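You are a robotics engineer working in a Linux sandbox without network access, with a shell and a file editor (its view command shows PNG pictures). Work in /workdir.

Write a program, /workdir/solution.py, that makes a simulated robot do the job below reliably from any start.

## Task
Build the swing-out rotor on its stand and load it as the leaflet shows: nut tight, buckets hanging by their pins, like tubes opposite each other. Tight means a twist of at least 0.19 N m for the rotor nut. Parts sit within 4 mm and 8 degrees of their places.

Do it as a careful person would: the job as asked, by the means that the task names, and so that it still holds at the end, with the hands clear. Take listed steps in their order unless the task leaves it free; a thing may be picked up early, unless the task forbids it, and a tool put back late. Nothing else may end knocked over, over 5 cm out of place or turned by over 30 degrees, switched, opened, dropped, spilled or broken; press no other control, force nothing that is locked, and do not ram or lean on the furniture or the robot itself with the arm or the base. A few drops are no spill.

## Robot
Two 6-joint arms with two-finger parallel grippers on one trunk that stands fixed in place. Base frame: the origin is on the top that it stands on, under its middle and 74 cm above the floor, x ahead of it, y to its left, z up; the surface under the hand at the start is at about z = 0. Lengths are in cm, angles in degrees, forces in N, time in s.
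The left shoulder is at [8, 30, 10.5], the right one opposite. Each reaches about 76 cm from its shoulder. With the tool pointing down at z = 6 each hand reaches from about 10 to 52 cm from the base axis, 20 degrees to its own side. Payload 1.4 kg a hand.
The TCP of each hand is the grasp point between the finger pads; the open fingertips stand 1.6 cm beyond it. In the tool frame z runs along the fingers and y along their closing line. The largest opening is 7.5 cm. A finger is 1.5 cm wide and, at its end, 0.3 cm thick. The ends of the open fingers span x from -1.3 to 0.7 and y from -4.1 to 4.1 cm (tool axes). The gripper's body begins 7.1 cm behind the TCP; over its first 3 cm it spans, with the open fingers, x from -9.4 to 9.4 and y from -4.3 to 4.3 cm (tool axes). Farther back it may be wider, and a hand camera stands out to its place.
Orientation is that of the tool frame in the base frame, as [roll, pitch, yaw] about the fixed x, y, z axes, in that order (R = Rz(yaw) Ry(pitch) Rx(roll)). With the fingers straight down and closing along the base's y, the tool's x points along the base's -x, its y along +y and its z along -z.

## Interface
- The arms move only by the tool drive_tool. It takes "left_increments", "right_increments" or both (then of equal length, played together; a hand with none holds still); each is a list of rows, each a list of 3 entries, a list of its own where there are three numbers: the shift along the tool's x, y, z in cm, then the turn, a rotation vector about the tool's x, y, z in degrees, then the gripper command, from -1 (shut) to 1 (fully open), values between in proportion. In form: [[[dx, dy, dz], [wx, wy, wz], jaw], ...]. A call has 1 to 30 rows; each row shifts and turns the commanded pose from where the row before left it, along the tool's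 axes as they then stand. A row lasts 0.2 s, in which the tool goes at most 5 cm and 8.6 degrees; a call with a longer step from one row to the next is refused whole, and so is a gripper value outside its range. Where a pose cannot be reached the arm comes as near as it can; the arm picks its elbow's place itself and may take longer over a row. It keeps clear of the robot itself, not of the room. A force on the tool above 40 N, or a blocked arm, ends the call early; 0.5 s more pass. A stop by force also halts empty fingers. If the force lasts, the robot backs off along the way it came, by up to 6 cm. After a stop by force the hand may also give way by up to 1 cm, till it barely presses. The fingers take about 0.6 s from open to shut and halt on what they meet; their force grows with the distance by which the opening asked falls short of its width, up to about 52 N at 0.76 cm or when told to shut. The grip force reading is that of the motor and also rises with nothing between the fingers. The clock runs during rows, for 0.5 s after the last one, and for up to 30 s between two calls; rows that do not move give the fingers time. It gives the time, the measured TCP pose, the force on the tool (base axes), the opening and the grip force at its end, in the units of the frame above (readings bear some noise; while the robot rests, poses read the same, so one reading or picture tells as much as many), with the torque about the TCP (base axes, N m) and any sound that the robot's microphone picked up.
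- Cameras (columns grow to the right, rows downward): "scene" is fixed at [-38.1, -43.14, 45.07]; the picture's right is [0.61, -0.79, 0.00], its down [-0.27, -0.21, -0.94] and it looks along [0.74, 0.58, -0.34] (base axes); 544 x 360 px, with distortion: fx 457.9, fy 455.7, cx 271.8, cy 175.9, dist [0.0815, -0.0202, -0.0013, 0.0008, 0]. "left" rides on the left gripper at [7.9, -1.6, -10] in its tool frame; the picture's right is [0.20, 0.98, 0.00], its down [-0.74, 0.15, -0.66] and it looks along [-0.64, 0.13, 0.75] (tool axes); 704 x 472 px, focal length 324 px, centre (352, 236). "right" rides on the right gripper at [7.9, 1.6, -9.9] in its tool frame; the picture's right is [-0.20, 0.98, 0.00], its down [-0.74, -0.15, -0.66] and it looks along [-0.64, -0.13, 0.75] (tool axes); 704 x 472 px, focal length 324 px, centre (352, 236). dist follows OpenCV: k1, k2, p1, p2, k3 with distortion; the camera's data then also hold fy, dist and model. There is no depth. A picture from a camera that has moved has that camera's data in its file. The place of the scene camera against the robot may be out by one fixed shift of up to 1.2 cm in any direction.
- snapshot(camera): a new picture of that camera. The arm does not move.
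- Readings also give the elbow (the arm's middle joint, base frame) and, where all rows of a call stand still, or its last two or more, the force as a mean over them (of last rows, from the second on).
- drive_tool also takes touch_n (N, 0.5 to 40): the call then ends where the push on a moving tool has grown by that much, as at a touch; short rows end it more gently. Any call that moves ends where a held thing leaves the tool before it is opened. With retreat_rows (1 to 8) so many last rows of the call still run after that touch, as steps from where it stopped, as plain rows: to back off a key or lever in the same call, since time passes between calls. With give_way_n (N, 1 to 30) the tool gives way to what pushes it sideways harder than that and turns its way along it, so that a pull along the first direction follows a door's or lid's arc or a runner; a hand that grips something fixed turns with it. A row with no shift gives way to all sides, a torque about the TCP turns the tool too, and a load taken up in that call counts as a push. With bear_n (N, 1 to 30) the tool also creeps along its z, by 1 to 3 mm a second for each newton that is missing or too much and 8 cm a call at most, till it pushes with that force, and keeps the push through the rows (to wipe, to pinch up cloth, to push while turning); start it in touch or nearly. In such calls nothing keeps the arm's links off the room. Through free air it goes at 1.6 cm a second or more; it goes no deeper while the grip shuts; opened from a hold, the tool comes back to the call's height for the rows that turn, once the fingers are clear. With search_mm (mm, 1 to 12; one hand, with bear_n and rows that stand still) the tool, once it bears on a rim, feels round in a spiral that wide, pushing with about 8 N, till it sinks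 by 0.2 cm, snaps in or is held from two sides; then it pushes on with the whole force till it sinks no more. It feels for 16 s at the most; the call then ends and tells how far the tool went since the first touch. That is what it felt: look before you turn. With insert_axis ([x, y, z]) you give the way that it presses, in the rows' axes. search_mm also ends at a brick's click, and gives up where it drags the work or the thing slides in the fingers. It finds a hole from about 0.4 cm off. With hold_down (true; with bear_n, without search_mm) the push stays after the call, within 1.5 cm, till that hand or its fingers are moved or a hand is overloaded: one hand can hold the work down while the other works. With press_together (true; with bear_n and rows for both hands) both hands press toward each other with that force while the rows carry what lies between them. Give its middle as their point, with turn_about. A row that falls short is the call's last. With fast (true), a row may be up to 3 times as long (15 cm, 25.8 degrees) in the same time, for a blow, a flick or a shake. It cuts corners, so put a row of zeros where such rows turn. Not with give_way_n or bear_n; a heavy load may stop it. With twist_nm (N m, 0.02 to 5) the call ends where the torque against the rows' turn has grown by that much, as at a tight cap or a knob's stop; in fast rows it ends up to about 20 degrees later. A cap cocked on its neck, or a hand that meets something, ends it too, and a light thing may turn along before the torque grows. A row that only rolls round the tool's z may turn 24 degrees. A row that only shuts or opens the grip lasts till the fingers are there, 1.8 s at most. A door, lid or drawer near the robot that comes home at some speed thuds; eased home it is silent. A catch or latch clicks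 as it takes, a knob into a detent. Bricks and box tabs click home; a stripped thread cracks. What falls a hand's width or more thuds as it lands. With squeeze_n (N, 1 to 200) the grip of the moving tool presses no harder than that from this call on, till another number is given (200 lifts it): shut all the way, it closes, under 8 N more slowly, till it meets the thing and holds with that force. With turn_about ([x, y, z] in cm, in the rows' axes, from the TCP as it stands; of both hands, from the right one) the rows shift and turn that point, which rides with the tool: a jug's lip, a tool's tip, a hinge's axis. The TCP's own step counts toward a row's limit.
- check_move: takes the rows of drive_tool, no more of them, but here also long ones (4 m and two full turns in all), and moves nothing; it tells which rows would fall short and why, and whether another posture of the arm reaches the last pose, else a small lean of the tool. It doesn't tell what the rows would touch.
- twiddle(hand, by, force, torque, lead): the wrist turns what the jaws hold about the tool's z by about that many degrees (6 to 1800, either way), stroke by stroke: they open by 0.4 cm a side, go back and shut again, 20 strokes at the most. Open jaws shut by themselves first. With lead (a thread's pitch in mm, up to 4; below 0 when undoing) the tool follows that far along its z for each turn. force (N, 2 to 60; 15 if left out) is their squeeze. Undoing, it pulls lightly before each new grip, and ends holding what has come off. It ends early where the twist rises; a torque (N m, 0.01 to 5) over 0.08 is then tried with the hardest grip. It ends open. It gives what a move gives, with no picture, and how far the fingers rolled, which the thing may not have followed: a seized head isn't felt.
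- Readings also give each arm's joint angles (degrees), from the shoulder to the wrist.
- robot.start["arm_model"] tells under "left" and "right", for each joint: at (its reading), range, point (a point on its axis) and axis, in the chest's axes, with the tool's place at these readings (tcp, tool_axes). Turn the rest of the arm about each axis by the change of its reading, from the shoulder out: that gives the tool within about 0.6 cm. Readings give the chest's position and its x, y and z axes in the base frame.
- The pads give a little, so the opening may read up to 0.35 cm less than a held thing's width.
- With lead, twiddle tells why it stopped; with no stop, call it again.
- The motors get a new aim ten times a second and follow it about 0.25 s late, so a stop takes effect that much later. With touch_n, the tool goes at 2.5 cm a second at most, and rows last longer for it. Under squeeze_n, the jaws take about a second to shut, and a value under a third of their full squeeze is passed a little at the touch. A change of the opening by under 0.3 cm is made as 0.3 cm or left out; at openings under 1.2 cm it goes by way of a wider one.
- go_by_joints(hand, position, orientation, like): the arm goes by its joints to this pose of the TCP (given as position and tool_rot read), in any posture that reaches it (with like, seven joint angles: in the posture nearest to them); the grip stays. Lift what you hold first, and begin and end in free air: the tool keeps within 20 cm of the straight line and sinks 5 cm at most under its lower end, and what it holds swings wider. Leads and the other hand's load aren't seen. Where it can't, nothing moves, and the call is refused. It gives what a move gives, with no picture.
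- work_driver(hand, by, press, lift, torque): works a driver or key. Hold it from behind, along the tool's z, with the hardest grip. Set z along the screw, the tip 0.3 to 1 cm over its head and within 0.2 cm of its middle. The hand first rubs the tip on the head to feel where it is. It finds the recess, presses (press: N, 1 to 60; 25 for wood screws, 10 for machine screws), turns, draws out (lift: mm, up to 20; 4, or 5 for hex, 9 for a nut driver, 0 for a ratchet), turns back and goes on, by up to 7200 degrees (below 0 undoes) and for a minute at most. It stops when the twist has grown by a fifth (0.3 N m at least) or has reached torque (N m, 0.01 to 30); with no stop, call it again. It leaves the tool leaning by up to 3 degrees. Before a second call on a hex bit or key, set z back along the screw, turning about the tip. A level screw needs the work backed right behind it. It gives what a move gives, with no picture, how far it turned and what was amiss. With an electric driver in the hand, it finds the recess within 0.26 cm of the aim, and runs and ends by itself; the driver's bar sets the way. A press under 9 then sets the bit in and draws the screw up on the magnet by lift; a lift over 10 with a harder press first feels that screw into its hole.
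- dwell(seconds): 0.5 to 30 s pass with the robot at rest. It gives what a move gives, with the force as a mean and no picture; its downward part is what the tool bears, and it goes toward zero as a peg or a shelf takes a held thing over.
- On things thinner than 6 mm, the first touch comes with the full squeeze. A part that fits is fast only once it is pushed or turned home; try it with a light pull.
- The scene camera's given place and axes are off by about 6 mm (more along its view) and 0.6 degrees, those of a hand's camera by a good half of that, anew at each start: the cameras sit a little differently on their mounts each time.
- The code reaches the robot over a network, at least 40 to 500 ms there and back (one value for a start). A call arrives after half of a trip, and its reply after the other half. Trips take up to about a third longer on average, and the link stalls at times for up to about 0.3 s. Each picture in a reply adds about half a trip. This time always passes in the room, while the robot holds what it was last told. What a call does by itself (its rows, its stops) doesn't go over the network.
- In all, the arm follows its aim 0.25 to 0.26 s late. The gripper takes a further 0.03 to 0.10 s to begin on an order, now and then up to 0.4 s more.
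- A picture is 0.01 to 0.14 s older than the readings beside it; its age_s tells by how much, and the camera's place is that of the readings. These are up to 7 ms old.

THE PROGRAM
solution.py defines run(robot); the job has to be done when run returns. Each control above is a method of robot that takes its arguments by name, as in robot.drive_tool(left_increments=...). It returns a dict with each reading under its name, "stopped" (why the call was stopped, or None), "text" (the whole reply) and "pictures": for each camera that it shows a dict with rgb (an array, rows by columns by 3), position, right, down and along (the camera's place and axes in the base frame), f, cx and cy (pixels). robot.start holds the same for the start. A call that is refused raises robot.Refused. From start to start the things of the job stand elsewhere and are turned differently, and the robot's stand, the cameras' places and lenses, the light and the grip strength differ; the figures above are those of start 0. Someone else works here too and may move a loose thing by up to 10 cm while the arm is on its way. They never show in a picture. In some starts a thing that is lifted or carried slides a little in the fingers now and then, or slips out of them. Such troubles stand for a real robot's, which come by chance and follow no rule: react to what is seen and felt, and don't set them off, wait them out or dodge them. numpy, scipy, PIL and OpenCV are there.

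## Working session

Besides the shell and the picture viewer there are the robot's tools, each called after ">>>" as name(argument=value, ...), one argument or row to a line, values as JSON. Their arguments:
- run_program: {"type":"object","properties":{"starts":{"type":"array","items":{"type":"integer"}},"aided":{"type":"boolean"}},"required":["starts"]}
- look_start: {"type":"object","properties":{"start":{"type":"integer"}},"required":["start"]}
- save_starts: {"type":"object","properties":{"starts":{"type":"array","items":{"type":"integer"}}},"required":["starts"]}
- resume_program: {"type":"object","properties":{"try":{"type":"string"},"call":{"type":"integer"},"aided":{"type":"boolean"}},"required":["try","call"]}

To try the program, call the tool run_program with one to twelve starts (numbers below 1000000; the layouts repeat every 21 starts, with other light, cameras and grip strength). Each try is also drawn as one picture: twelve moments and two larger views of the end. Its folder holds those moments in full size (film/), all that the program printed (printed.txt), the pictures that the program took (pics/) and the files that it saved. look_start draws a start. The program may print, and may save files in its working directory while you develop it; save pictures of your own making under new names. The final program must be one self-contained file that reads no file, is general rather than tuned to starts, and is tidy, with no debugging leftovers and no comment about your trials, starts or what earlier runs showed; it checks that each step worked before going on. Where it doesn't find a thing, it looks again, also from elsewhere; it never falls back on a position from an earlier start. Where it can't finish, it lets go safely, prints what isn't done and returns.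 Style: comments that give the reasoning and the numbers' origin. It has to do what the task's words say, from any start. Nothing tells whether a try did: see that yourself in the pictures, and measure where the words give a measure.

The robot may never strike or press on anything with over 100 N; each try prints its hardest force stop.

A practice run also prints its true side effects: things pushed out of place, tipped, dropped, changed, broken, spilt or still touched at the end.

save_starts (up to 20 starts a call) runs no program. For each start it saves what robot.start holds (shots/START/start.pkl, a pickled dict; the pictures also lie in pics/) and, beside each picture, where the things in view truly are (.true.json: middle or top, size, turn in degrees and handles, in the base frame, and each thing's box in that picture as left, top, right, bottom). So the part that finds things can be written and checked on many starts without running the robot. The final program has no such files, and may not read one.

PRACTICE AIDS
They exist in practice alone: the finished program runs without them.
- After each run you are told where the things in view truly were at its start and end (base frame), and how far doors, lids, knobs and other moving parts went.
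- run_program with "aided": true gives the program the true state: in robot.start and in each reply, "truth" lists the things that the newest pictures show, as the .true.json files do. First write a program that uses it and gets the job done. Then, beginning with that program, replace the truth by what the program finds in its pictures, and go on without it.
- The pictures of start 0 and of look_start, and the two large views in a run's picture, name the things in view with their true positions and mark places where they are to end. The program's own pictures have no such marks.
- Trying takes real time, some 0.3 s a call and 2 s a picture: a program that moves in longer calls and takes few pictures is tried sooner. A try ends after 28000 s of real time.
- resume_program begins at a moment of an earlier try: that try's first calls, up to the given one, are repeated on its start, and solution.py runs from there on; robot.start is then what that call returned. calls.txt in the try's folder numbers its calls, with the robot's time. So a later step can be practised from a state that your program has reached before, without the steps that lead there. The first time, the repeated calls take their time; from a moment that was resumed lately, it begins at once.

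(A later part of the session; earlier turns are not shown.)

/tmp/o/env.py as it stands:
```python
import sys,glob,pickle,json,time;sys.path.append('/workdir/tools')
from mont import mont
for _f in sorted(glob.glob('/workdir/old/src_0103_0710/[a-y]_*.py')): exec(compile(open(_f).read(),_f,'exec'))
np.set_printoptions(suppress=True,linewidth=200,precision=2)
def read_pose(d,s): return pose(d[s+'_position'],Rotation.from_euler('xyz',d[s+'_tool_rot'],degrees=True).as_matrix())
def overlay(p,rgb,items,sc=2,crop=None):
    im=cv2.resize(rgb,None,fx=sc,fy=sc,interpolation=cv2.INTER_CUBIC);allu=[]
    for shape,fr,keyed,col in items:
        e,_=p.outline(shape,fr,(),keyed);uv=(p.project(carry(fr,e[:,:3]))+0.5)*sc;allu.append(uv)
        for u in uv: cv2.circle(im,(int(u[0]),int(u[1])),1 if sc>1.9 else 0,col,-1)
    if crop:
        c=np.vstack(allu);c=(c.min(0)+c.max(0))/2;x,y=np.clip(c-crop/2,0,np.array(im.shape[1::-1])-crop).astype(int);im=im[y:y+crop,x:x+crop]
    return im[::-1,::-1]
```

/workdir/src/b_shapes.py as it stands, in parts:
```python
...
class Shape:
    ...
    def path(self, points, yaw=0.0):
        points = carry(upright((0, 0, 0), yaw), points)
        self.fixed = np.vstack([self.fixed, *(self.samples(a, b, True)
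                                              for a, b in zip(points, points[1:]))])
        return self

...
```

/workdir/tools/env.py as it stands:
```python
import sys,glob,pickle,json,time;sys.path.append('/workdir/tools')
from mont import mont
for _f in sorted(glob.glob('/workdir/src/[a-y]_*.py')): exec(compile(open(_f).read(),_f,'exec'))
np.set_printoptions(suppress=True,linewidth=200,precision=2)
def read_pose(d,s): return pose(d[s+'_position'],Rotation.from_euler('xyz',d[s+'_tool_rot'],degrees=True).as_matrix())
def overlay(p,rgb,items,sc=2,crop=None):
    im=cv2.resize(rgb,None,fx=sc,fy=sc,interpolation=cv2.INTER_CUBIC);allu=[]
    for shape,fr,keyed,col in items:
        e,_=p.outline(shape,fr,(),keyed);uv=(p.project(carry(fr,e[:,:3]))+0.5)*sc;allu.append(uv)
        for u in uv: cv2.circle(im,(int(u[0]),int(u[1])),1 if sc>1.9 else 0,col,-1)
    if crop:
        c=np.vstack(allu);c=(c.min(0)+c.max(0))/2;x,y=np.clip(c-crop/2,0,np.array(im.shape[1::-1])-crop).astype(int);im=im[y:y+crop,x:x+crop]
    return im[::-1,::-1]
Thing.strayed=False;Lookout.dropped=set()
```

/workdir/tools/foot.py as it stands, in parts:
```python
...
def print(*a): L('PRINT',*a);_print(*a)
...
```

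```bash
cd /workdir; ls runs/049_start303 runs/049_start303/pics | head -30; for s in 300 301 302 303 304 305 306 307 308 309; do echo $s $(grep -c go_by_joints runs/049_start$s/calls.txt); done; head -5 runs/049_start303/calls.txt; grep -n -i "stop\|left the tool\|reach" runs/049_start303/calls.txt | head; cat runs/049_start303/printed.txt
```

```text
runs/049_start303:
calls.txt
film
film.png
pics
printed.txt
solution.py

runs/049_start303/pics:
000_left.json
000_left.png
000_right.json
000_right.png
000_scene.json
000_scene.png
003_left.json
003_left.png
006_left.json
006_left.png
008_left.json
008_left.png
011_left.json
011_left.png
013_left.json
013_left.png
016_left.json
016_left.png
018_left.json
018_left.png
022_right.json
300 6
301 4
302 8
303 9
304 7
305 6
306 6
307 5
308 6
309 7
1 0.8 s go_by_joints
2 3.9 s drive_tool
3 4.1 s snapshot
4 6.3 s drive_tool
5 6.5 s snapshot
the left arm was stopped: stopped in row 9 (left hand): the held thing left the tool; the commanded pose is now the measured one
the left hand is held back
the left hand is held back
The rotor is built and loaded.
```

View /workdir/runs/049_start303/film.png

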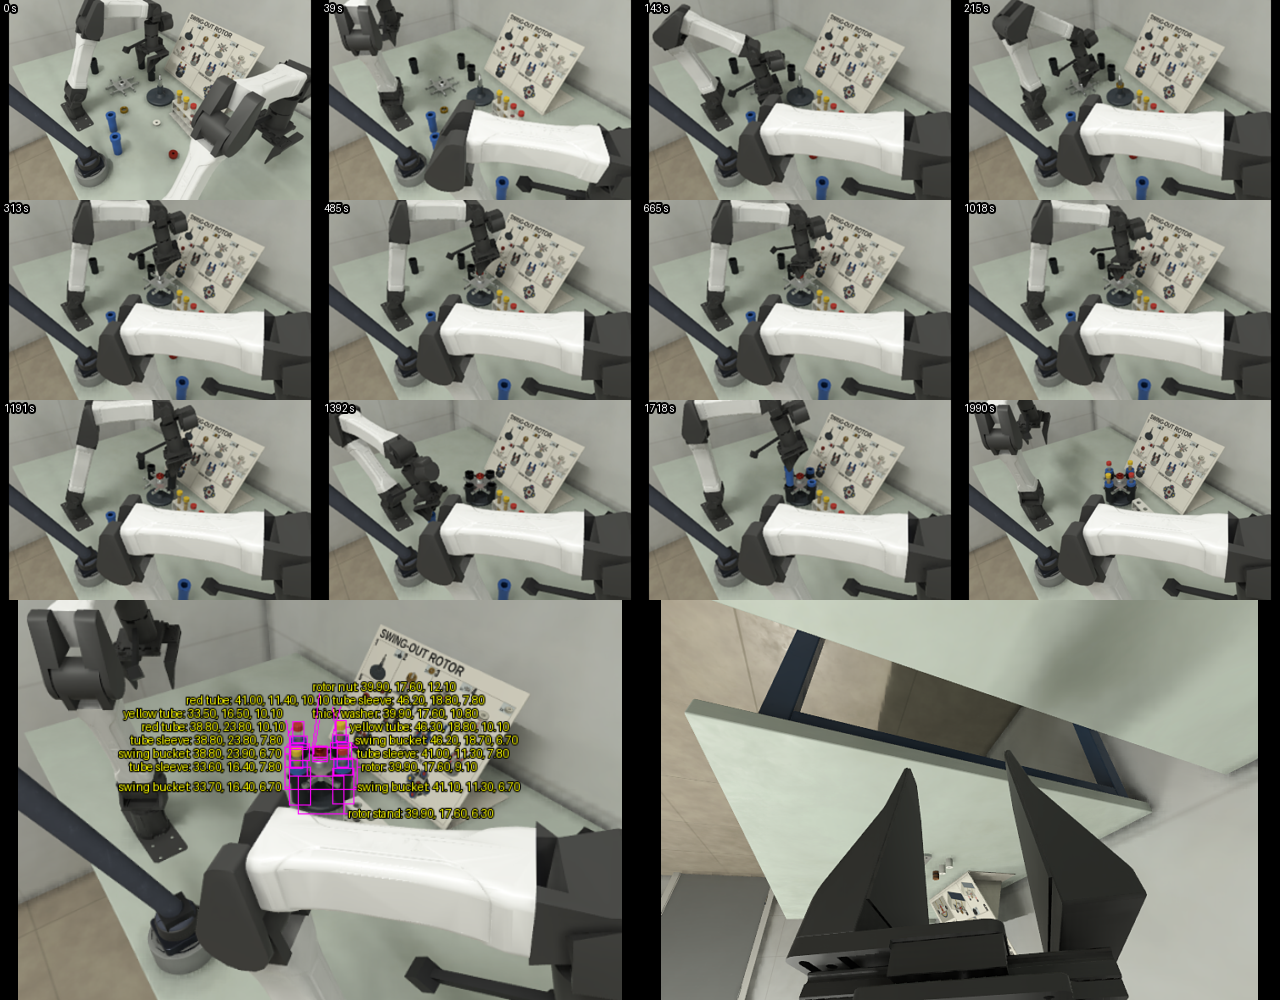

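```bash
cd /workdir && for s in 300 302 303 308 309; do echo $s; grep go_by_joints runs/049_start$s/calls.txt | tr '\n' ';'; echo; done; ls runs/049_start303/pics | grep png | wc -l; ls runs/049_start303/pics | grep png | tail -5; ls runs/049_start303/film; cat tools/show.py; du -sh runs; df -h /workdir | tail -1
```

```text
300
1 0.8 s go_by_joints;16 22.3 s go_by_joints;92 221.3 s go_by_joints;489 1005.2 s go_by_joints;505 1033.2 s go_by_joints;845 1757.5 s go_by_joints;
302
1 0.8 s go_by_joints;16 20.3 s go_by_joints;95 212.7 s go_by_joints;185 409.1 s go_by_joints;311 661.2 s go_by_joints;375 758.6 s go_by_joints;589 1142.8 s go_by_joints;927 1820.9 s go_by_joints;
303
1 0.8 s go_by_joints;16 23.2 s go_by_joints;90 222.4 s go_by_joints;152 349.3 s go_by_joints;167 378.6 s go_by_joints;183 411.7 s go_by_joints;354 693.7 s go_by_joints;574 1018.0 s go_by_joints;1040 1981.8 s go_by_joints;
308
1 0.8 s go_by_joints;16 20.9 s go_by_joints;411 773.5 s go_by_joints;421 794.4 s go_by_joints;562 1073.9 s go_by_joints;910 1758.3 s go_by_joints;
309
1 0.8 s go_by_joints;16 23.7 s go_by_joints;99 250.3 s go_by_joints;450 903.3 s go_by_joints;453 906.9 s go_by_joints;652 1338.0 s go_by_joints;836 1710.6 s go_by_joints;
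223
982_left.png
986_left.png
988_left.png
992_left.png
995_left.png
00_0s.png
01_39s.png
02_143s.png
03_215s.png
04_313s.png
05_485s.png
06_665s.png
07_1018s.png
08_1191s.png
09_1392s.png
10_1718s.png
11_1990s.png
# usage: show.py RUN n1 n2 ... [-s scale] : looks with the map's outlines drawn in
import sys;exec(open('/workdir/tools/env.py').read())
a=sys.argv[1:];opt={}
while len(a)>2 and a[-2].startswith('-'): opt[a[-2]]=a[-1];a=a[:-2]
run=glob.glob('/workdir/runs/%s*'%a[0])[0];sc=float(opt.get('-s',1));crop=int(opt.get('-c',0))
SH={v.name:v for v in list(globals().values()) if isinstance(v,Shape)}
class H: pass
ims=[]
for n in a[1:]:
    rgb=cv2.imread(run+'/p%03d.png'%int(n))[...,::-1].copy()
    try: d=pickle.load(open(run+'/look%03d.pkl'%int(n),'rb'))
    except Exception: ims.append(cv2.resize(rgb,None,fx=sc,fy=sc)[::-1,::-1]);continue
    h=H();h.eye=H();h.eye.mount=h.eye.given_mount=d['mount'];h.gap=d['gap']
    p=Picture(dict(f=d.get('f',324),cx=352,cy=236,right=EX,down=EY,along=EZ,position=(0,0,0),rgb=rgb),h);p.camera=d['camera'];p.mask_hand()
    im=cv2.resize(rgb,None,fx=sc,fy=sc,interpolation=cv2.INTER_CUBIC);mid=[]
    for i,(name,fr,tk,w) in enumerate(d['things']):
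        if name=='rack' and '-r' not in opt: continue
        e,_=p.outline(SH[name],fr,[(SH[o[0]],o[1]) for j,o in enumerate(d['things']) if j!=i],tk) if name!='rack' else (np.array([(x,y,z) for x in(-9,9) for y in(-3.1,3.1) for z in np.linspace(0,7,30)]),0)
        uv=(p.project(carry(fr,e[:,:3]))+0.5)*sc
        if w and not mid and len(uv): mid=[uv.mean(0)]
        if '-n' not in opt:
          for u in uv[::int(opt.get('-e',1))]: cv2.circle(im,(int(u[0]),int(u[1])),0 if sc<2.5 else 1,(0,255,0) if w else (255,0,255),-1)
    if crop:
        c=mid[0] if mid else np.array([300,300])*sc;x,y=np.clip(c-crop/2,0,np.array(im.shape[1::-1])-crop).astype(int);im=im[y:y+crop,x:x+crop]
    im=np.ascontiguousarray(im[::-1,::-1]);cv2.putText(im,n,(4,16),0,0.6,(255,255,0),2);ims.append(im)
cols=int(opt.get('-w',max(1,min(len(ims),1500//ims[0].shape[1]))))
while len(ims)%cols: ims.append(0*ims[0])
cv2.imwrite('/workdir/pics/show.png',np.vstack([np.hstack(ims[i:i+cols]) for i in range(0,len(ims),cols)])[...,::-1])
21G	runs
/dev/vda        252G   23G   59G  28% /
```

```bash
cd /workdir && cat > tools/pm.py <<'E'
# usage: pm.py RUN from to [scale] : montage of the saved pictures between two call numbers
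import sys,glob,cv2,numpy as np,os
run=glob.glob('/workdir/runs/%s*'%sys.argv[1])[0];a,b=int(sys.argv[2]),int(sys.argv[3]);sc=float(sys.argv[4]) if len(sys.argv)>4 else .55
fs=sorted((int(os.path.basename(f).split('_')[0]),f) for f in glob.glob(run+'/pics/*.png'))
ims=[]
for n,f in fs:
    if a<=n<=b:
        im=np.ascontiguousarray(cv2.resize(cv2.imread(f),None,fx=sc,fy=sc,interpolation=cv2.INTER_AREA)[::-1,::-1]);cv2.putText(im,os.path.basename(f)[:-4],(4,16),0,.55,(0,255,255),2);ims.append(im)
cols=max(1,min(len(ims),1560//ims[0].shape[1]))
while len(ims)%cols: ims.append(0*ims[0])
cv2.imwrite('/workdir/pics/pm.png',np.vstack([np.hstack(ims[i:i+cols]) for i in range(0,len(ims),cols)]));print(len(ims))
E
python3 tools/pm.py 049_start303 135 205; sed -n 135,205p runs/049_start303/calls.txt | awk '{printf "%s:%s:%s ",$1,$2,substr($4,1,4)}'
```

```text
20
135:323.7:snap 136:326.0:driv 137:327.5:driv 138:329.0:driv 139:329.2:snap 140:331.0:driv 141:332.5:driv 142:332.7:snap 143:337.9:driv 144:338.1:snap 145:339.9:driv 146:340.1:snap 147:340.7:chec 148:343.0:driv 149:343.2:snap 150:346.1:driv 151:348.4:driv 152:349.3:go_b 153:350.6:driv 154:351.7:driv 155:354.6:driv 156:354.8:snap 157:358.9:driv 158:359.1:snap 159:361.2:driv 160:361.4:snap 161:362.1:chec 162:367.2:driv 163:372.3:driv 164:372.5:snap 165:375.4:driv 166:377.7:driv 167:378.6:go_b 168:379.9:driv 169:381.6:driv 170:384.0:driv 171:384.2:snap 172:386.1:driv 173:386.2:snap 174:387.1:chec 175:392.2:driv 176:394.5:driv 177:394.6:snap 178:400.3:driv 179:402.7:driv 180:402.9:snap 181:408.5:driv 182:410.8:driv 183:411.7:go_b 184:413.0:driv 185:414.7:driv 186:416.7:driv 187:416.9:snap 188:418.8:driv 189:419.0:snap 190:419.8:chec 191:425.0:driv 192:427.2:driv 193:427.4:snap 194:433.2:driv 195:435.5:driv 196:435.7:snap 197:441.5:driv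 198:443.9:driv 199:444.1:snap 200:447.5:driv 201:451.4:driv 202:456.5:driv 203:456.8:snap 204:458.6:driv 205:458.8:snap 
```

View /workdir/pics/pm.png

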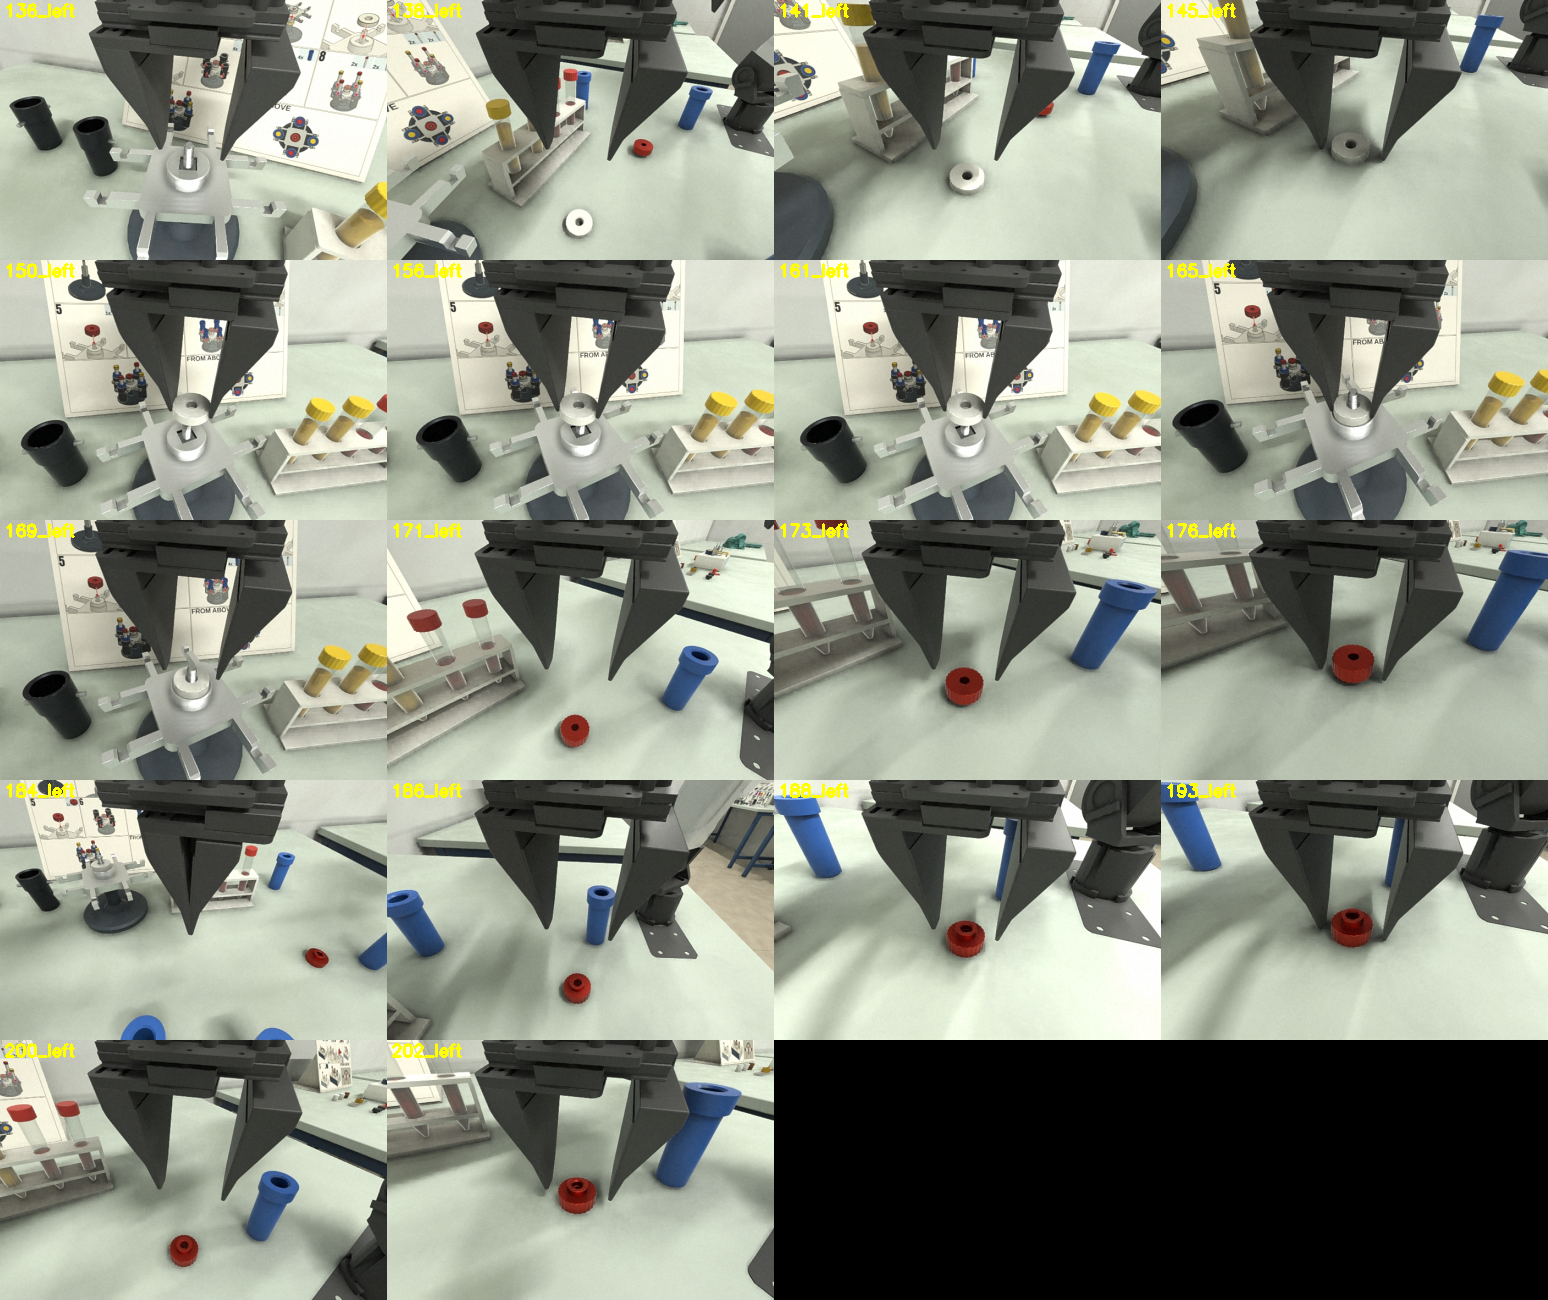

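```bash
cd /workdir && python3 tools/pm.py 049_start303 203 300
```

```text
20
```

View /workdir/pics/pm.png

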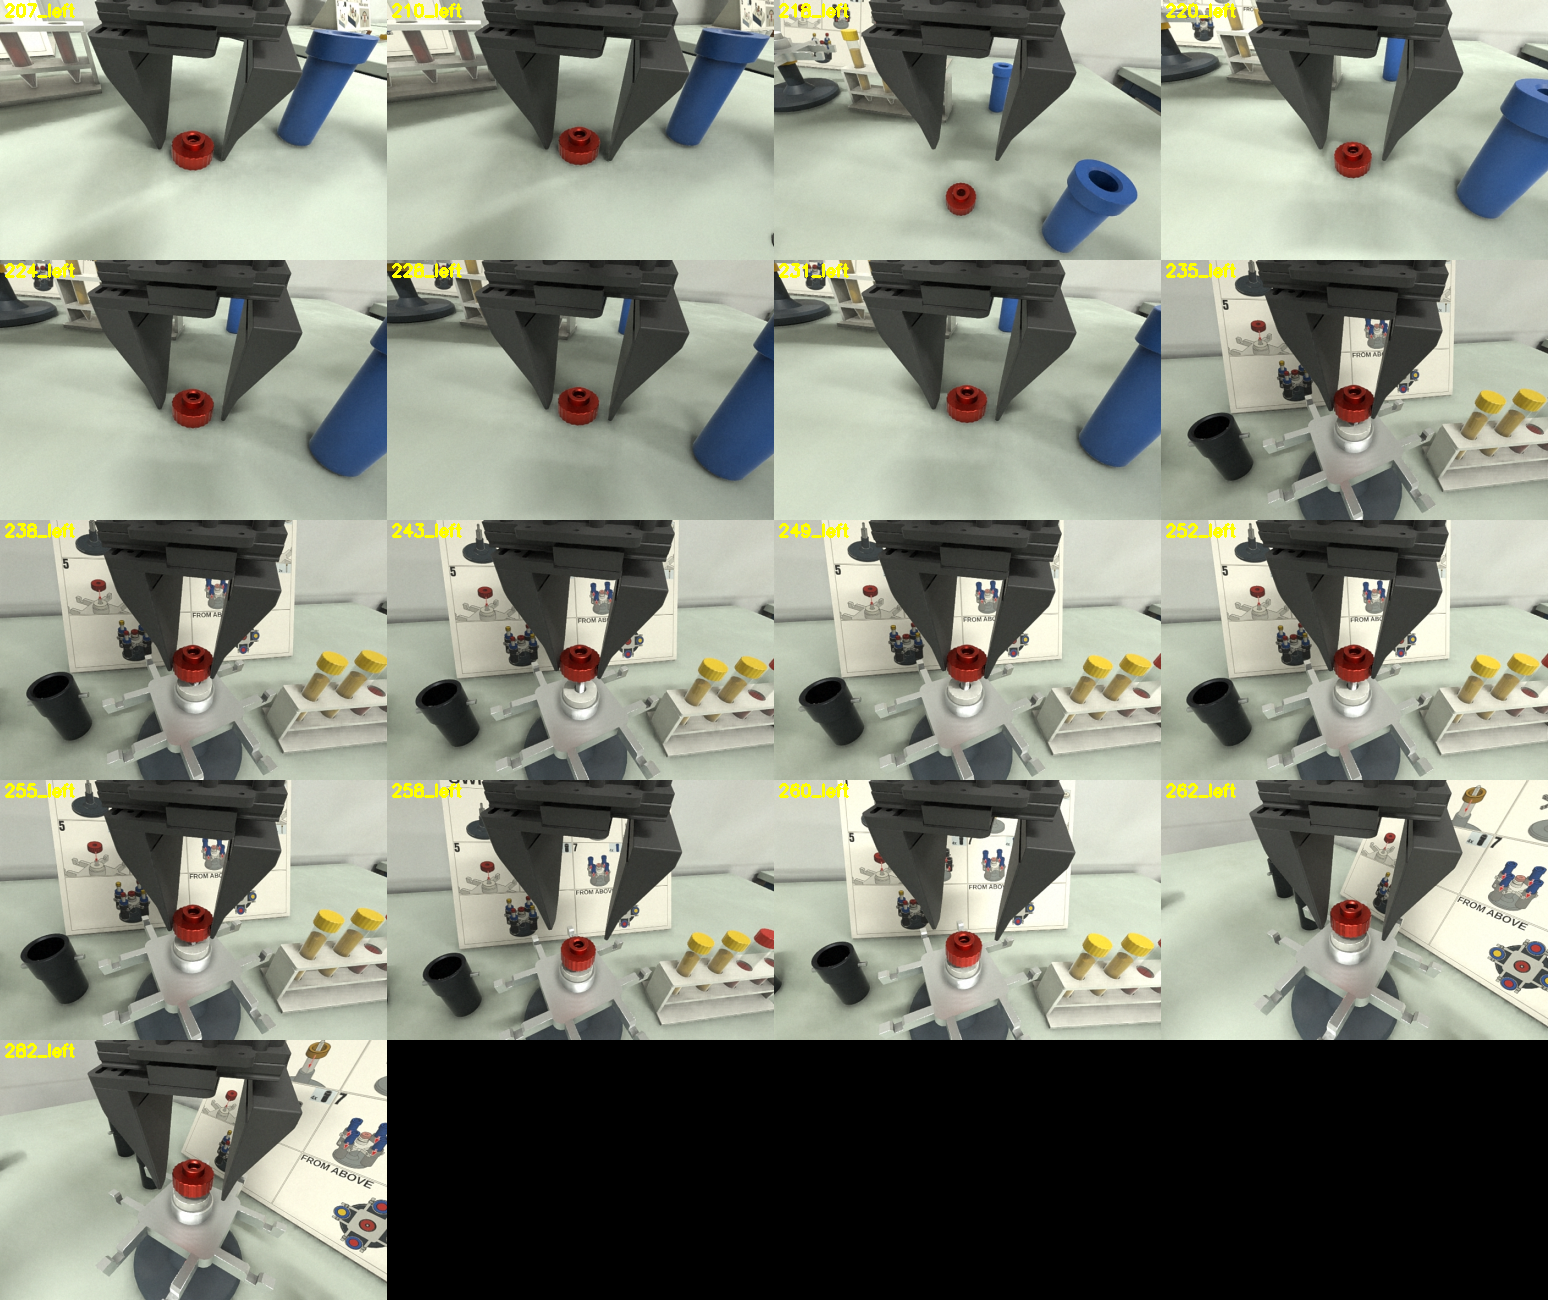

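```bash
cd /workdir && cat src/a_base.py src/b_shapes.py
```

```text
"""Builds the swing-out rotor on its stand and loads it.

The leaflet's order: collar, rotor, washer, nut (tight), four buckets, four sleeves, four tubes
with like tubes opposite each other.

The arms' readings are some degrees off, and the fits are a fraction of a millimetre wide, so all
is measured by the hand cameras: models of the parts are fitted to the edges in each picture, and
one Kalman filter keeps the places of the parts together with the errors of both arms. A held part
and its seat are measured in the same picture, where most of what is left of those errors cancels.

Lengths are in cm and angles in degrees. A pose is a 4 x 4 matrix in the base frame; a part's own
frame has its origin in the middle of its underside.
"""
import collections
import contextlib
import functools
import itertools
import math
import typing

import cv2
import numpy as np
from scipy.spatial.transform import Rotation

EYE3 = np.eye(3)
EX, EY, EZ = EYE3
inv = np.linalg.inv


def norm(v):
    return np.sqrt(np.einsum("...i,...i", v, v))


def unit(v):
    return v / (norm(v)[..., None] + 1e-12)


def wrap(angle, period=360.0):
    return (angle + period / 2) % period - period / 2


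def rot(vector):
    """The matrix of a rotation vector."""
    return Rotation.from_rotvec(vector, degrees=True).as_matrix()


def rotvec(matrix):
    return Rotation.from_matrix(matrix[..., :3, :3]).as_rotvec(degrees=True)


def pose(place=(0, 0, 0), axes=EYE3):
    place, axes = np.asarray(place, float), np.asarray(axes, float)
    out = np.zeros(np.broadcast_shapes(place.shape[:-1], axes.shape[:-2]) + (4, 4))
    out[..., :3, :3], out[..., :3, 3], out[..., 3, 3] = axes, place, 1
    return out


def upright(place, yaw=0.0):
    return pose(place, rot(yaw * EZ))


def raised(frame, height):
    return pose(np.multiply.outer(height, EZ)) @ frame


def about(point, vector):
    """The motion that turns by a rotation vector about a point."""
    turn = rot(vector)
    return pose(point - turn @ point, turn)


def carry(frame, points):
    """Points given in a frame (or in each of several), in the frame's parent."""
    points = np.asarray(points, float)
    if frame.ndim == 2:
        return points @ frame[:3, :3].T + frame[:3, 3]
    return points @ frame[:, :3, :3].transpose(0, 2, 1) + frame[:, None, :3, 3]


def nudged(frame, step, pivot):
    """A pose shifted by step[:3] and turned by step[3:] about the pivot."""
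    return pose(step[:3]) @ about(pivot, step[3:]) @ frame


def step_between(old, new, pivot):
    """The step that nudged() needs to get from one pose to the other."""
    motion = new @ inv(old)
    return np.r_[carry(motion, pivot) - pivot, rotvec(motion)]


def lever(arm):
    """Turns a step about one point into the same step about a point that lies `arm` from it."""
    out = np.tile(np.eye(6), (*np.shape(arm)[:-1], 1, 1))
    out[..., :3, 3:] = np.radians(np.cross(np.asarray(arm)[..., None, :], EYE3))
    return out


def in_axes(frame):
    """Turns a step in a frame's own axes into the same step in its parent's axes."""
    out = np.zeros((*frame.shape[:-2], 6, 6))
    out[..., :3, :3] = out[..., 3:, 3:] = frame[..., :3, :3]
    return out


def between(old, new, shift=3.0, turn=6.0):
    """Poses on the straight way to a new one, at most this shift and turn apart."""
    step = step_between(old, new, old[:3, 3])
    count = int(max(norm(step[:3]) / shift, norm(step[3:]) / turn)) + 1
    return [nudged(old, step * (k + 1) / count, old[:3, 3]) for k in range(count)]


def bearing_of(way):
    return np.degrees(np.arctan2(way[..., 1], way[..., 0]))


def yaw_of(frame):
    return bearing_of(frame[:3, 0])


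def tilt_of(frame):
    return math.degrees(math.acos(np.clip(frame[2, 2], -1, 1)))


def lies(frame):
    return frame[2, 2] < 0.5


def heading(yaw):
    yaw = np.radians(yaw)
    return np.stack([np.cos(yaw), np.sin(yaw), 0 * yaw], -1)


def hand_axes(yaw, pitch):
    """Tool axes with a level closing line and the fingers `pitch` ahead of straight down."""
    yaw, pitch = np.broadcast_arrays(yaw, np.radians(pitch))
    ahead, sin, cos = heading(yaw), np.sin(pitch)[..., None], np.cos(pitch)[..., None]
    return np.stack([-cos * ahead - sin * EZ, heading(yaw + 90), sin * ahead - cos * EZ], -1)


def hand_angles(frame):
    """Yaw and pitch of a tool pose, as hand_axes() takes them."""
    yaw = math.degrees(math.atan2(-frame[0, 1], frame[1, 1]))
    return yaw, math.degrees(math.atan2(frame[:3, 2] @ heading(yaw), -frame[2, 2]))


class Stuck(Exception):
    """The job cannot be finished."""


class Trouble(Exception):
    """A step did not work; it may be tried again."""


class NoWay(Trouble):
    """A move could not be planned, so nothing has moved."""
# ---------------------------------------------------------------------------- the parts' shapes
# The sizes were measured in close-up pictures of the parts.

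def ring(radius, z, count, start=0.0, sweep=360.0):
    return radius * heading(start + sweep * (np.arange(count) + 0.5) / count) + z * EZ


def corners(half_x, half_y, z):
    return [(x * half_x, y * half_y, z) for x, y in ((1, 1), (-1, 1), (-1, -1), (1, -1), (1, 1))]


def slab(start, way, low, high):
    """Where a ray enters and leaves the space between two parallel planes."""
    way = np.where(abs(way) < 1e-9, 1e-9, way)
    a, b = (low - start) / way, (high - start) / way
    return np.minimum(a, b), np.maximum(a, b)


class Shape:
    """A kind of part: its edges, the solids that hide what lies behind it, and its colour."""

    def __init__(self, name, count, radius, height, colour=None, period=0.0, spacing=0.1):
        self.name, self.count, self.radius, self.height = name, count, radius, height
        self.colour = colour  # ranges of log(R/G), log(B/G) and log(G), against the table's
        self.period = period  # the turn after which it looks the same again; 0 if it is round
        self.spacing = spacing
        self.middle = self.landmark = height / 2 * EZ  # the landmark is what pictures fix best
        self.fixed = np.zeros((0, 7))  # point, tangent, and 1 for an edge that shows the turn
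        self.walls, self.drums, self.boxes = [], np.zeros((0, 3)), np.zeros((0, 2, 3))
        self.inside = self.outside = None
        self.axes, self.level = EZ[None], height / 2  # its axis and its middle's height, at rest
        self.fallen = None

    def circle(self, radius, z, frame=np.eye(4), keyed=False):
        points = ring(radius, 0, int(2 * math.pi * radius / self.spacing))
        tangents = unit(np.cross(EZ, points)) @ frame[:3, :3].T
        self.fixed = np.r_[self.fixed, np.c_[carry(frame, points + z * EZ), tangents,
                                             np.full(len(points), keyed)]]
        return self

    def samples(self, a, b, keyed):
        count = max(2, int(norm(b - a) / self.spacing))
        return np.c_[a + np.outer((np.arange(count) + 0.5) / count, b - a),
                     np.tile([*unit(b - a), keyed], (count, 1))]

    def path(self, points, yaw=0.0):
        points = carry(upright((0, 0, 0), yaw), points)
        self.fixed = np.vstack([self.fixed, *(self.samples(a, b, True)
                                              for a, b in zip(points, points[1:]))])
        return self

    def solid(self, radius, low, high):
        """A round part whose edges are too faint or hidden to be measured."""
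        self.drums = np.r_[self.drums, [(radius, low, high)]]
        return self

    def wall(self, radii, heights, frame=np.eye(4), keyed=False):
        """A round wall or a cone, from one radius and height to another."""
        self.walls.append((np.broadcast_to(radii, 2), np.array(heights), frame, keyed))
        return self

    def drum(self, radius, low, high, rims=(True, True)):
        self.wall(radius, (low, high))
        for z in itertools.compress((low, high), rims):
            self.circle(radius, z)
        return self.solid(radius, low, high)

    def box(self, low, high, yaw=0.0):
        ends = carry(upright((0, 0, 0), yaw), [low, high])
        self.boxes = np.r_[self.boxes, [[ends.min(0), ends.max(0)]]]
        return self

    def probes(self, inside, foot, head, bottom=0.0):
        """Points that show its colour and points that do not, for a view along its own x."""
        sides = [(0, s * (r + 0.55), z) for s in (1, -1)
                 for r, z in np.linspace((foot, bottom), (head, self.height), 5)]
        self.inside = np.vstack([ring(r, z, 8) for r, z in inside])
        self.outside = np.r_[sides, ring(head + 0.7, self.height, 5, -75, 150),
                             ring(foot + 0.7, bottom, 5, 105, 150)]
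        return self

    def topples(self, foot, head, inside, colour=None):
        """Tells how it looks when it lies on two rims, each given as (radius, height)."""
        incline = (head[0] - foot[0]) / (head[1] - foot[1])
        fallen = self.fallen = Shape(self.name, 0, self.radius, self.height, colour or self.colour)
        fallen.probes(inside, foot[0], head[0])
        fallen.outside = np.r_[fallen.outside[:10], np.outer((-2.5, self.height + 2.5), EZ)]
        fallen.axes = unit(ring(1, incline, 36))
        fallen.level = foot[0] + incline * (self.height / 2 - foot[1])
        return self

    def edges(self, eye):
        """The fixed edges, and the outlines of the round walls as seen from the eye."""
        found = [self.fixed]
        for radii, heights, frame, keyed in self.walls:
            x, y, z = carry(inv(frame), eye)
            at_eye = radii[0] + (z - heights[0]) * (radii[1] - radii[0]) / (heights[1] - heights[0])
            if math.hypot(x, y) > abs(at_eye):
                graze = math.acos(at_eye / math.hypot(x, y))
                for side in heading(np.degrees(math.atan2(y, x) + np.r_[graze, -graze])):
                    ends = np.outer(radii, side) + np.outer(heights, EZ)
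                    found.append(self.samples(*carry(frame, ends), keyed))
        return np.vstack(found)

    def hides(self, points, eye, margin):
        """Which points its solids, grown by the margin, hide from the eye."""
        way = eye - points
        radius, low, high = self.drums.T[:, :, None]
        a = (way[:, :2] ** 2).sum(1) + 1e-12
        b = (points[:, :2] * way[:, :2]).sum(1)
        root = b * b - a * ((points[:, :2] ** 2).sum(1) - (radius + margin) ** 2)
        half = np.sqrt(np.maximum(root, 0))
        enter, leave = slab(points[:, 2], way[:, 2], low - margin, high + margin)
        hidden = (np.maximum(np.maximum(enter, (-b - half) / a), 0)
                  < np.minimum(np.minimum(leave, (half - b) / a), 1)).any(0)
        enter, leave = slab(points, way, self.boxes[:, :1] - margin, self.boxes[:, 1:] + margin)
        return hidden | (np.maximum(enter.max(2), 0) < np.minimum(leave.min(2), 1)).any(0)

    def distance(self, points):
        """How far points in its own frame are from its solids."""
        radius, low, high = self.drums.T[:, :, None]
        beyond = np.stack([norm(points[:, :2]) - radius,
                           np.maximum(low - points[:, 2], points[:, 2] - high)], -1)
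        past = np.maximum(self.boxes[:, :1] - points, points - self.boxes[:, 1:])
        return np.r_[norm(np.maximum(beyond, 0)), norm(np.maximum(past, 0))].min(0)


SHOULDER, SHAFT_TOP, STUD_TOP = 6.6, 10.25, 12.5  # heights on the stand
FORK_RADIUS, FORK_FLOOR, PIN_HEIGHT, PIN_RADIUS = 6.36, 0.4, 5.8, 0.3
TUBE_FOOT = 0.6  # the height of a tube's tip in the rack
PALE = ((0.018, 0.09), (0.0, 0.09))  # bare metal is neutral, and the table a little green


def make_stand():
    stand = Shape("stand", 1, 6.2, STUD_TOP, ((-0.14, 0.05), (0.05, 0.24), (-1.6, -0.5)), 90)
    stand.drum(6.2, 0, 1.2).circle(5.8, 1.62).drum(1.28, 2.9, SHOULDER + 0.05, (False, True))
    stand.solid(5.8, 0, 1.6).solid(1.7, 0, 2.3)
    stand.drum(0.375, SHAFT_TOP, STUD_TOP - 0.1, (False, False)).circle(0.3, STUD_TOP)
    stand.box((-0.67, -0.67, SHOULDER), (0.67, 0.67, SHAFT_TOP))
    for yaw in range(0, 360, 90):
        stand.path([(0.67, 0.67, SHOULDER + 0.05), (0.67, 0.67, SHAFT_TOP)], yaw)
        for z in (SHOULDER + 0.05, SHAFT_TOP):
            stand.path([(0.67, -0.67, z), (0.67, 0.67, z)], yaw)
    stand.inside = np.r_[ring(5.7, 1.2, 16), ring(3, 1.6, 8), ring(0.7, 5.5, 4)]
    stand.outside = np.r_[ring(6.8, 1.4, 6, 20, 70), ring(6.8, 1.4, 6, -90, 70),
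                          ring(6.8, 0, 12, 90, 180)]
    return stand


def make_rotor():
    rotor = Shape("rotor", 1, 8.2, 2.6, (*PALE, (-0.55, 0.35)), 90, 0.13)
    rotor.drum(1.78, 1.2, 2.55, (False, False)).circle(1.72, 2.6)
    rotor.box((-3.6, -3.6, 0), (3.6, 3.6, 1.18))
    inside, outside = [], []
    for yaw in range(0, 360, 90):
        rotor.path([(0.725, -0.725, 2.6), (0.725, 0.725, 2.6)], yaw)
        rotor.path([(3.6, -1.9, 1.18), (3.6, 1.9, 1.18)], yaw)
        for y, (x0, x1) in itertools.product((2.455, -2.455), ((3.6, 5.89), (6.83, 7.7))):
            block = np.add(corners((x1 - x0) / 2, 0.358, 1.16), ((x0 + x1) / 2, y, 0))
            rotor.path(block if x0 > 4 else block[[2, 3, 0, 1]], yaw)
            rotor.box((x0, y - 0.35, 0), (x1, y + 0.35, 1.16), yaw)
        turn = upright((0, 0, 0), yaw)
        inside += [carry(turn, [(x, y, 0.8) for x in (2.6, 4.4, 5.4, 7.2) for y in (2.45, -2.45)])]
        outside += [carry(turn, [(5.2, 0, 0.6), (6.4, 0.9, 0.6), (6.4, -0.9, 0.6), (7.6, 0, 0.6),
                                 (4.5, 4.5, 0.6), (6.5, 4, 0.6), (6.5, -4, 0.6), (9, 2.45, 0.6)])]
    rotor.inside, rotor.outside = np.vstack(inside), np.vstack(outside)
    return rotor


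def make_bucket():
    bucket = Shape("bucket", 4, 2.0, 8.0, ((-0.3, 0.3), (-0.3, 0.35), (-9, -0.8)), 180)
    bucket.drum(1.754, 0.1, 5.31, (True, False)).drum(2.0, 5.31, 8.0).circle(1.63, 8.0)
    for side in (90, -90):
        pin = pose(PIN_HEIGHT * EZ, rot(side * EX))
        bucket.wall(0.29, (2.0, 2.9), pin, True).circle(0.29, 2.9, pin, True)
    bucket.box((-0.18, -2.85, PIN_HEIGHT - 0.18), (0.18, 2.85, PIN_HEIGHT + 0.18))
    inside = [(1.3, 0.7), (1.3, 3), (1.5, 5.5), (1.5, 7.7)]
    return bucket.probes(inside, 1.75, 2.0).topples((1.754, 0.1), (2.0, 5.31), inside)


def make_sleeve():
    sleeve = Shape("sleeve", 4, 1.8, 8.6, ((-0.9, -0.18), (0.3, 0.9), (-2, 0.3)))
    sleeve.drum(1.463, 0.2, 7.25, (False, False)).drum(1.8, 7.25, 8.6).circle(0.864, 8.6)
    inside = [(1.0, 1), (1.0, 3.5), (1.0, 6), (1.35, 8.5)]
    return sleeve.probes(inside, 1.46, 1.8).topples((1.463, 0.2), (1.8, 7.25), inside)


def make_tube(name, filled_to, cap, cap_or_liquid):
    tube = Shape(name, 2, 1.1, 11.9, cap).drum(1.08, 10.69, 11.9).wall((0.24, 0.745), (0, 1.6))
    # The outlines of the clear wall and of the liquid may blur into one, so only a core is solid.
    tube.wall(0.825, (2.0, 10.69)).wall(0.725, (1.8, filled_to)).circle(0.725, filled_to)
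    tube.solid(0.6, 1.6, filled_to)
    tube.landmark, tube.level = 11.3 * EZ, tube.level + TUBE_FOOT
    inside, liquid = [(0.85, 10.9), (0.85, 11.7)], [(0.4, 2), (0.4, 4), (0.4, 5.8)]
    tube.topples((0.79, 1.6), (1.08, 10.69), liquid + inside, cap_or_liquid)
    return tube.probes(inside, 1.0, 1.0, bottom=10.7)


def make_leaflet():
    """An easel whose printed face looks along its own -y and leans back by 20 degrees."""
    leaflet = Shape("leaflet", 1, 23.0, 26.5, ((0.032, 0.13), (-0.06, 0.05), (-0.6, 0.7)), 360, 0.4)
    foot, top = np.array([0, -9.65, 0.05]), np.array([0, 0, 26.5])

    def face(across, up):
        return foot + up * (top - foot) + across * EX

    leaflet.path([face(-21, 0.7), face(-21, 0), face(21, 0), face(21, 0.7)])
    for up in np.arange(0.05, 1, 0.1):
        leaflet.box((-21, -9.65 * (1 - up) + 0.5, 0), (21, 9.65 * (1 - up), 26.5 * up))
    return leaflet


BRASS, RED = ((0.1, 0.45), (-1.6, -0.4)), ((0.55, 1.7), (-0.45, 0.15))
YELLOW = ((-0.02, 0.45), (-1.6, -0.4))  # when overexposed, it has as much green as red
STAND, ROTOR, LEAFLET = make_stand(), make_rotor(), make_leaflet()
BUCKET, SLEEVE = make_bucket(), make_sleeve()
COLLAR = Shape("collar", 1, 1.7, 1.2, (*BRASS, (-1.5, 0.1))).drum(1.7, 0, 1.2).circle(1.12, 1.2)
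COLLAR.probes([(1.4, 1.2), (1.4, 0.7)], 1.7, 1.7)
WASHER = Shape("washer", 1, 1.5, 0.8, (*PALE, (-0.3, 0.9))).drum(1.5, 0, 0.8).circle(0.42, 0.8)
WASHER.probes([(1.1, 0.8), (0.8, 0.8)], 1.5, 1.5)
NUT = Shape("nut", 1, 1.6, 1.8, (*RED, (-2.4, -0.7))).drum(1.56, 0.6, 1.8).circle(0.39, 1.8)
NUT.solid(1.0, 0, 0.6).probes([(1.1, 1.8), (1.1, 0.9)], 1.6, 1.6, bottom=0.3)
RED_TUBE = make_tube("red tube", 6.2, (*RED, (-1.8, -0.3)),
                     ((0.2, 1.7), (-0.25, 0.2), (-1.8, -0.3)))
YELLOW_TUBE = make_tube("yellow tube", 9.2, (*YELLOW, (-0.7, 0.7)),
                        ((0.1, 0.45), (-1.6, -0.22), (-0.7, 0.7)))
TUBES = (RED_TUBE, YELLOW_TUBE)
TABLE = Shape("table", 1, 0.0, 0.0, ((-0.04, 0.022), (-0.045, 0.035), (-0.7, 0.5)))
RACK = Shape("rack", 1, 9.5, 7.0).box((-9, -3.1, 0), (9, 3.1, 7))
PARTS = (STAND, SLEEVE, BUCKET, ROTOR, *TUBES, NUT, COLLAR, WASHER)

# How each part is held: its width there, the lowest height on it that the fingertips may reach
# (clear of the table, the rotor's plate, the fork or the bucket's rim), and the squeeze in N.
Grip = collections.namedtuple("Grip", "width floor squeeze")
GRIPS = {COLLAR: Grip(3.4, 0.18, 20), ROTOR: Grip(3.6, 1.38, 35), WASHER: Grip(3.0, 0.14, 20),
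         NUT: Grip(3.2, 0.35, 20), BUCKET: Grip(4.0, 6.55, 25), SLEEVE: Grip(3.6, 7.45, 20),
         RED_TUBE: Grip(2.2, 10.3, 14), YELLOW_TUBE: Grip(2.2, 10.3, 14)}

# The fingers in the tool frame, as (x, distance outward from the pad, z).
OPEN = 7.5
FINGER_OUTLINE = np.array([(-3.377, 0, -2.3), (-0.724, 0, 1.392), (0.498, 0, 1.502),
                           (0.65, 0.233, 1.431), (0.74, 0.668, -1.405), (0.851, 2.06, -5.0)])
FINGER_SOLIDS = (np.r_[FINGER_OUTLINE[:5], [(0.75, 0, -2.3)]],
                 np.r_[FINGER_OUTLINE[[0, 4, 5]], [(0.85, 2.45, -6.1), (0.75, 0, -6.8),
                                                   (-9, 0, -6.5), (-4, 2.45, -6.8)]],
                 np.array(list(itertools.product((-7.5, -1), (-4.9, 2.6), (-6.1, -7.5)))))


def on_fingers(points, gap):
    return [(points + gap / 2 * EY) * (1, side, 1) for side in (1, -1)]


FINGERS = Shape("fingers", 1, 8.0, 0.0, period=360)
FINGERS.path(on_fingers(FINGER_OUTLINE, OPEN)[0]).path(on_fingers(FINGER_OUTLINE, OPEN)[1])
```

```bash
cd /workdir && cat > tools/ends.py <<'E'
# usage: ends.py RUNPREFIX : the last hand picture of each run
import sys,glob,cv2,numpy as np,os
ims=[]
for run in sorted(glob.glob('/workdir/runs/%s*'%sys.argv[1])):
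    fs=sorted((int(os.path.basename(f).split('_')[0]),f) for f in glob.glob(run+'/pics/*.png'))
    im=cv2.imread(fs[-1][1])[::-1,::-1];im=np.ascontiguousarray(im[172:,202:502]);cv2.putText(im,run.split('start')[1],(4,16),0,.55,(0,255,255),2);ims.append(im)
cols=min(5,len(ims))
while len(ims)%cols: ims.append(0*ims[0])
cv2.imwrite('/workdir/pics/ends.png',np.vstack([np.hstack(ims[i:i+cols]) for i in range(0,len(ims),cols)]))
E
python3 tools/ends.py 049
```

```text
(no output)
```

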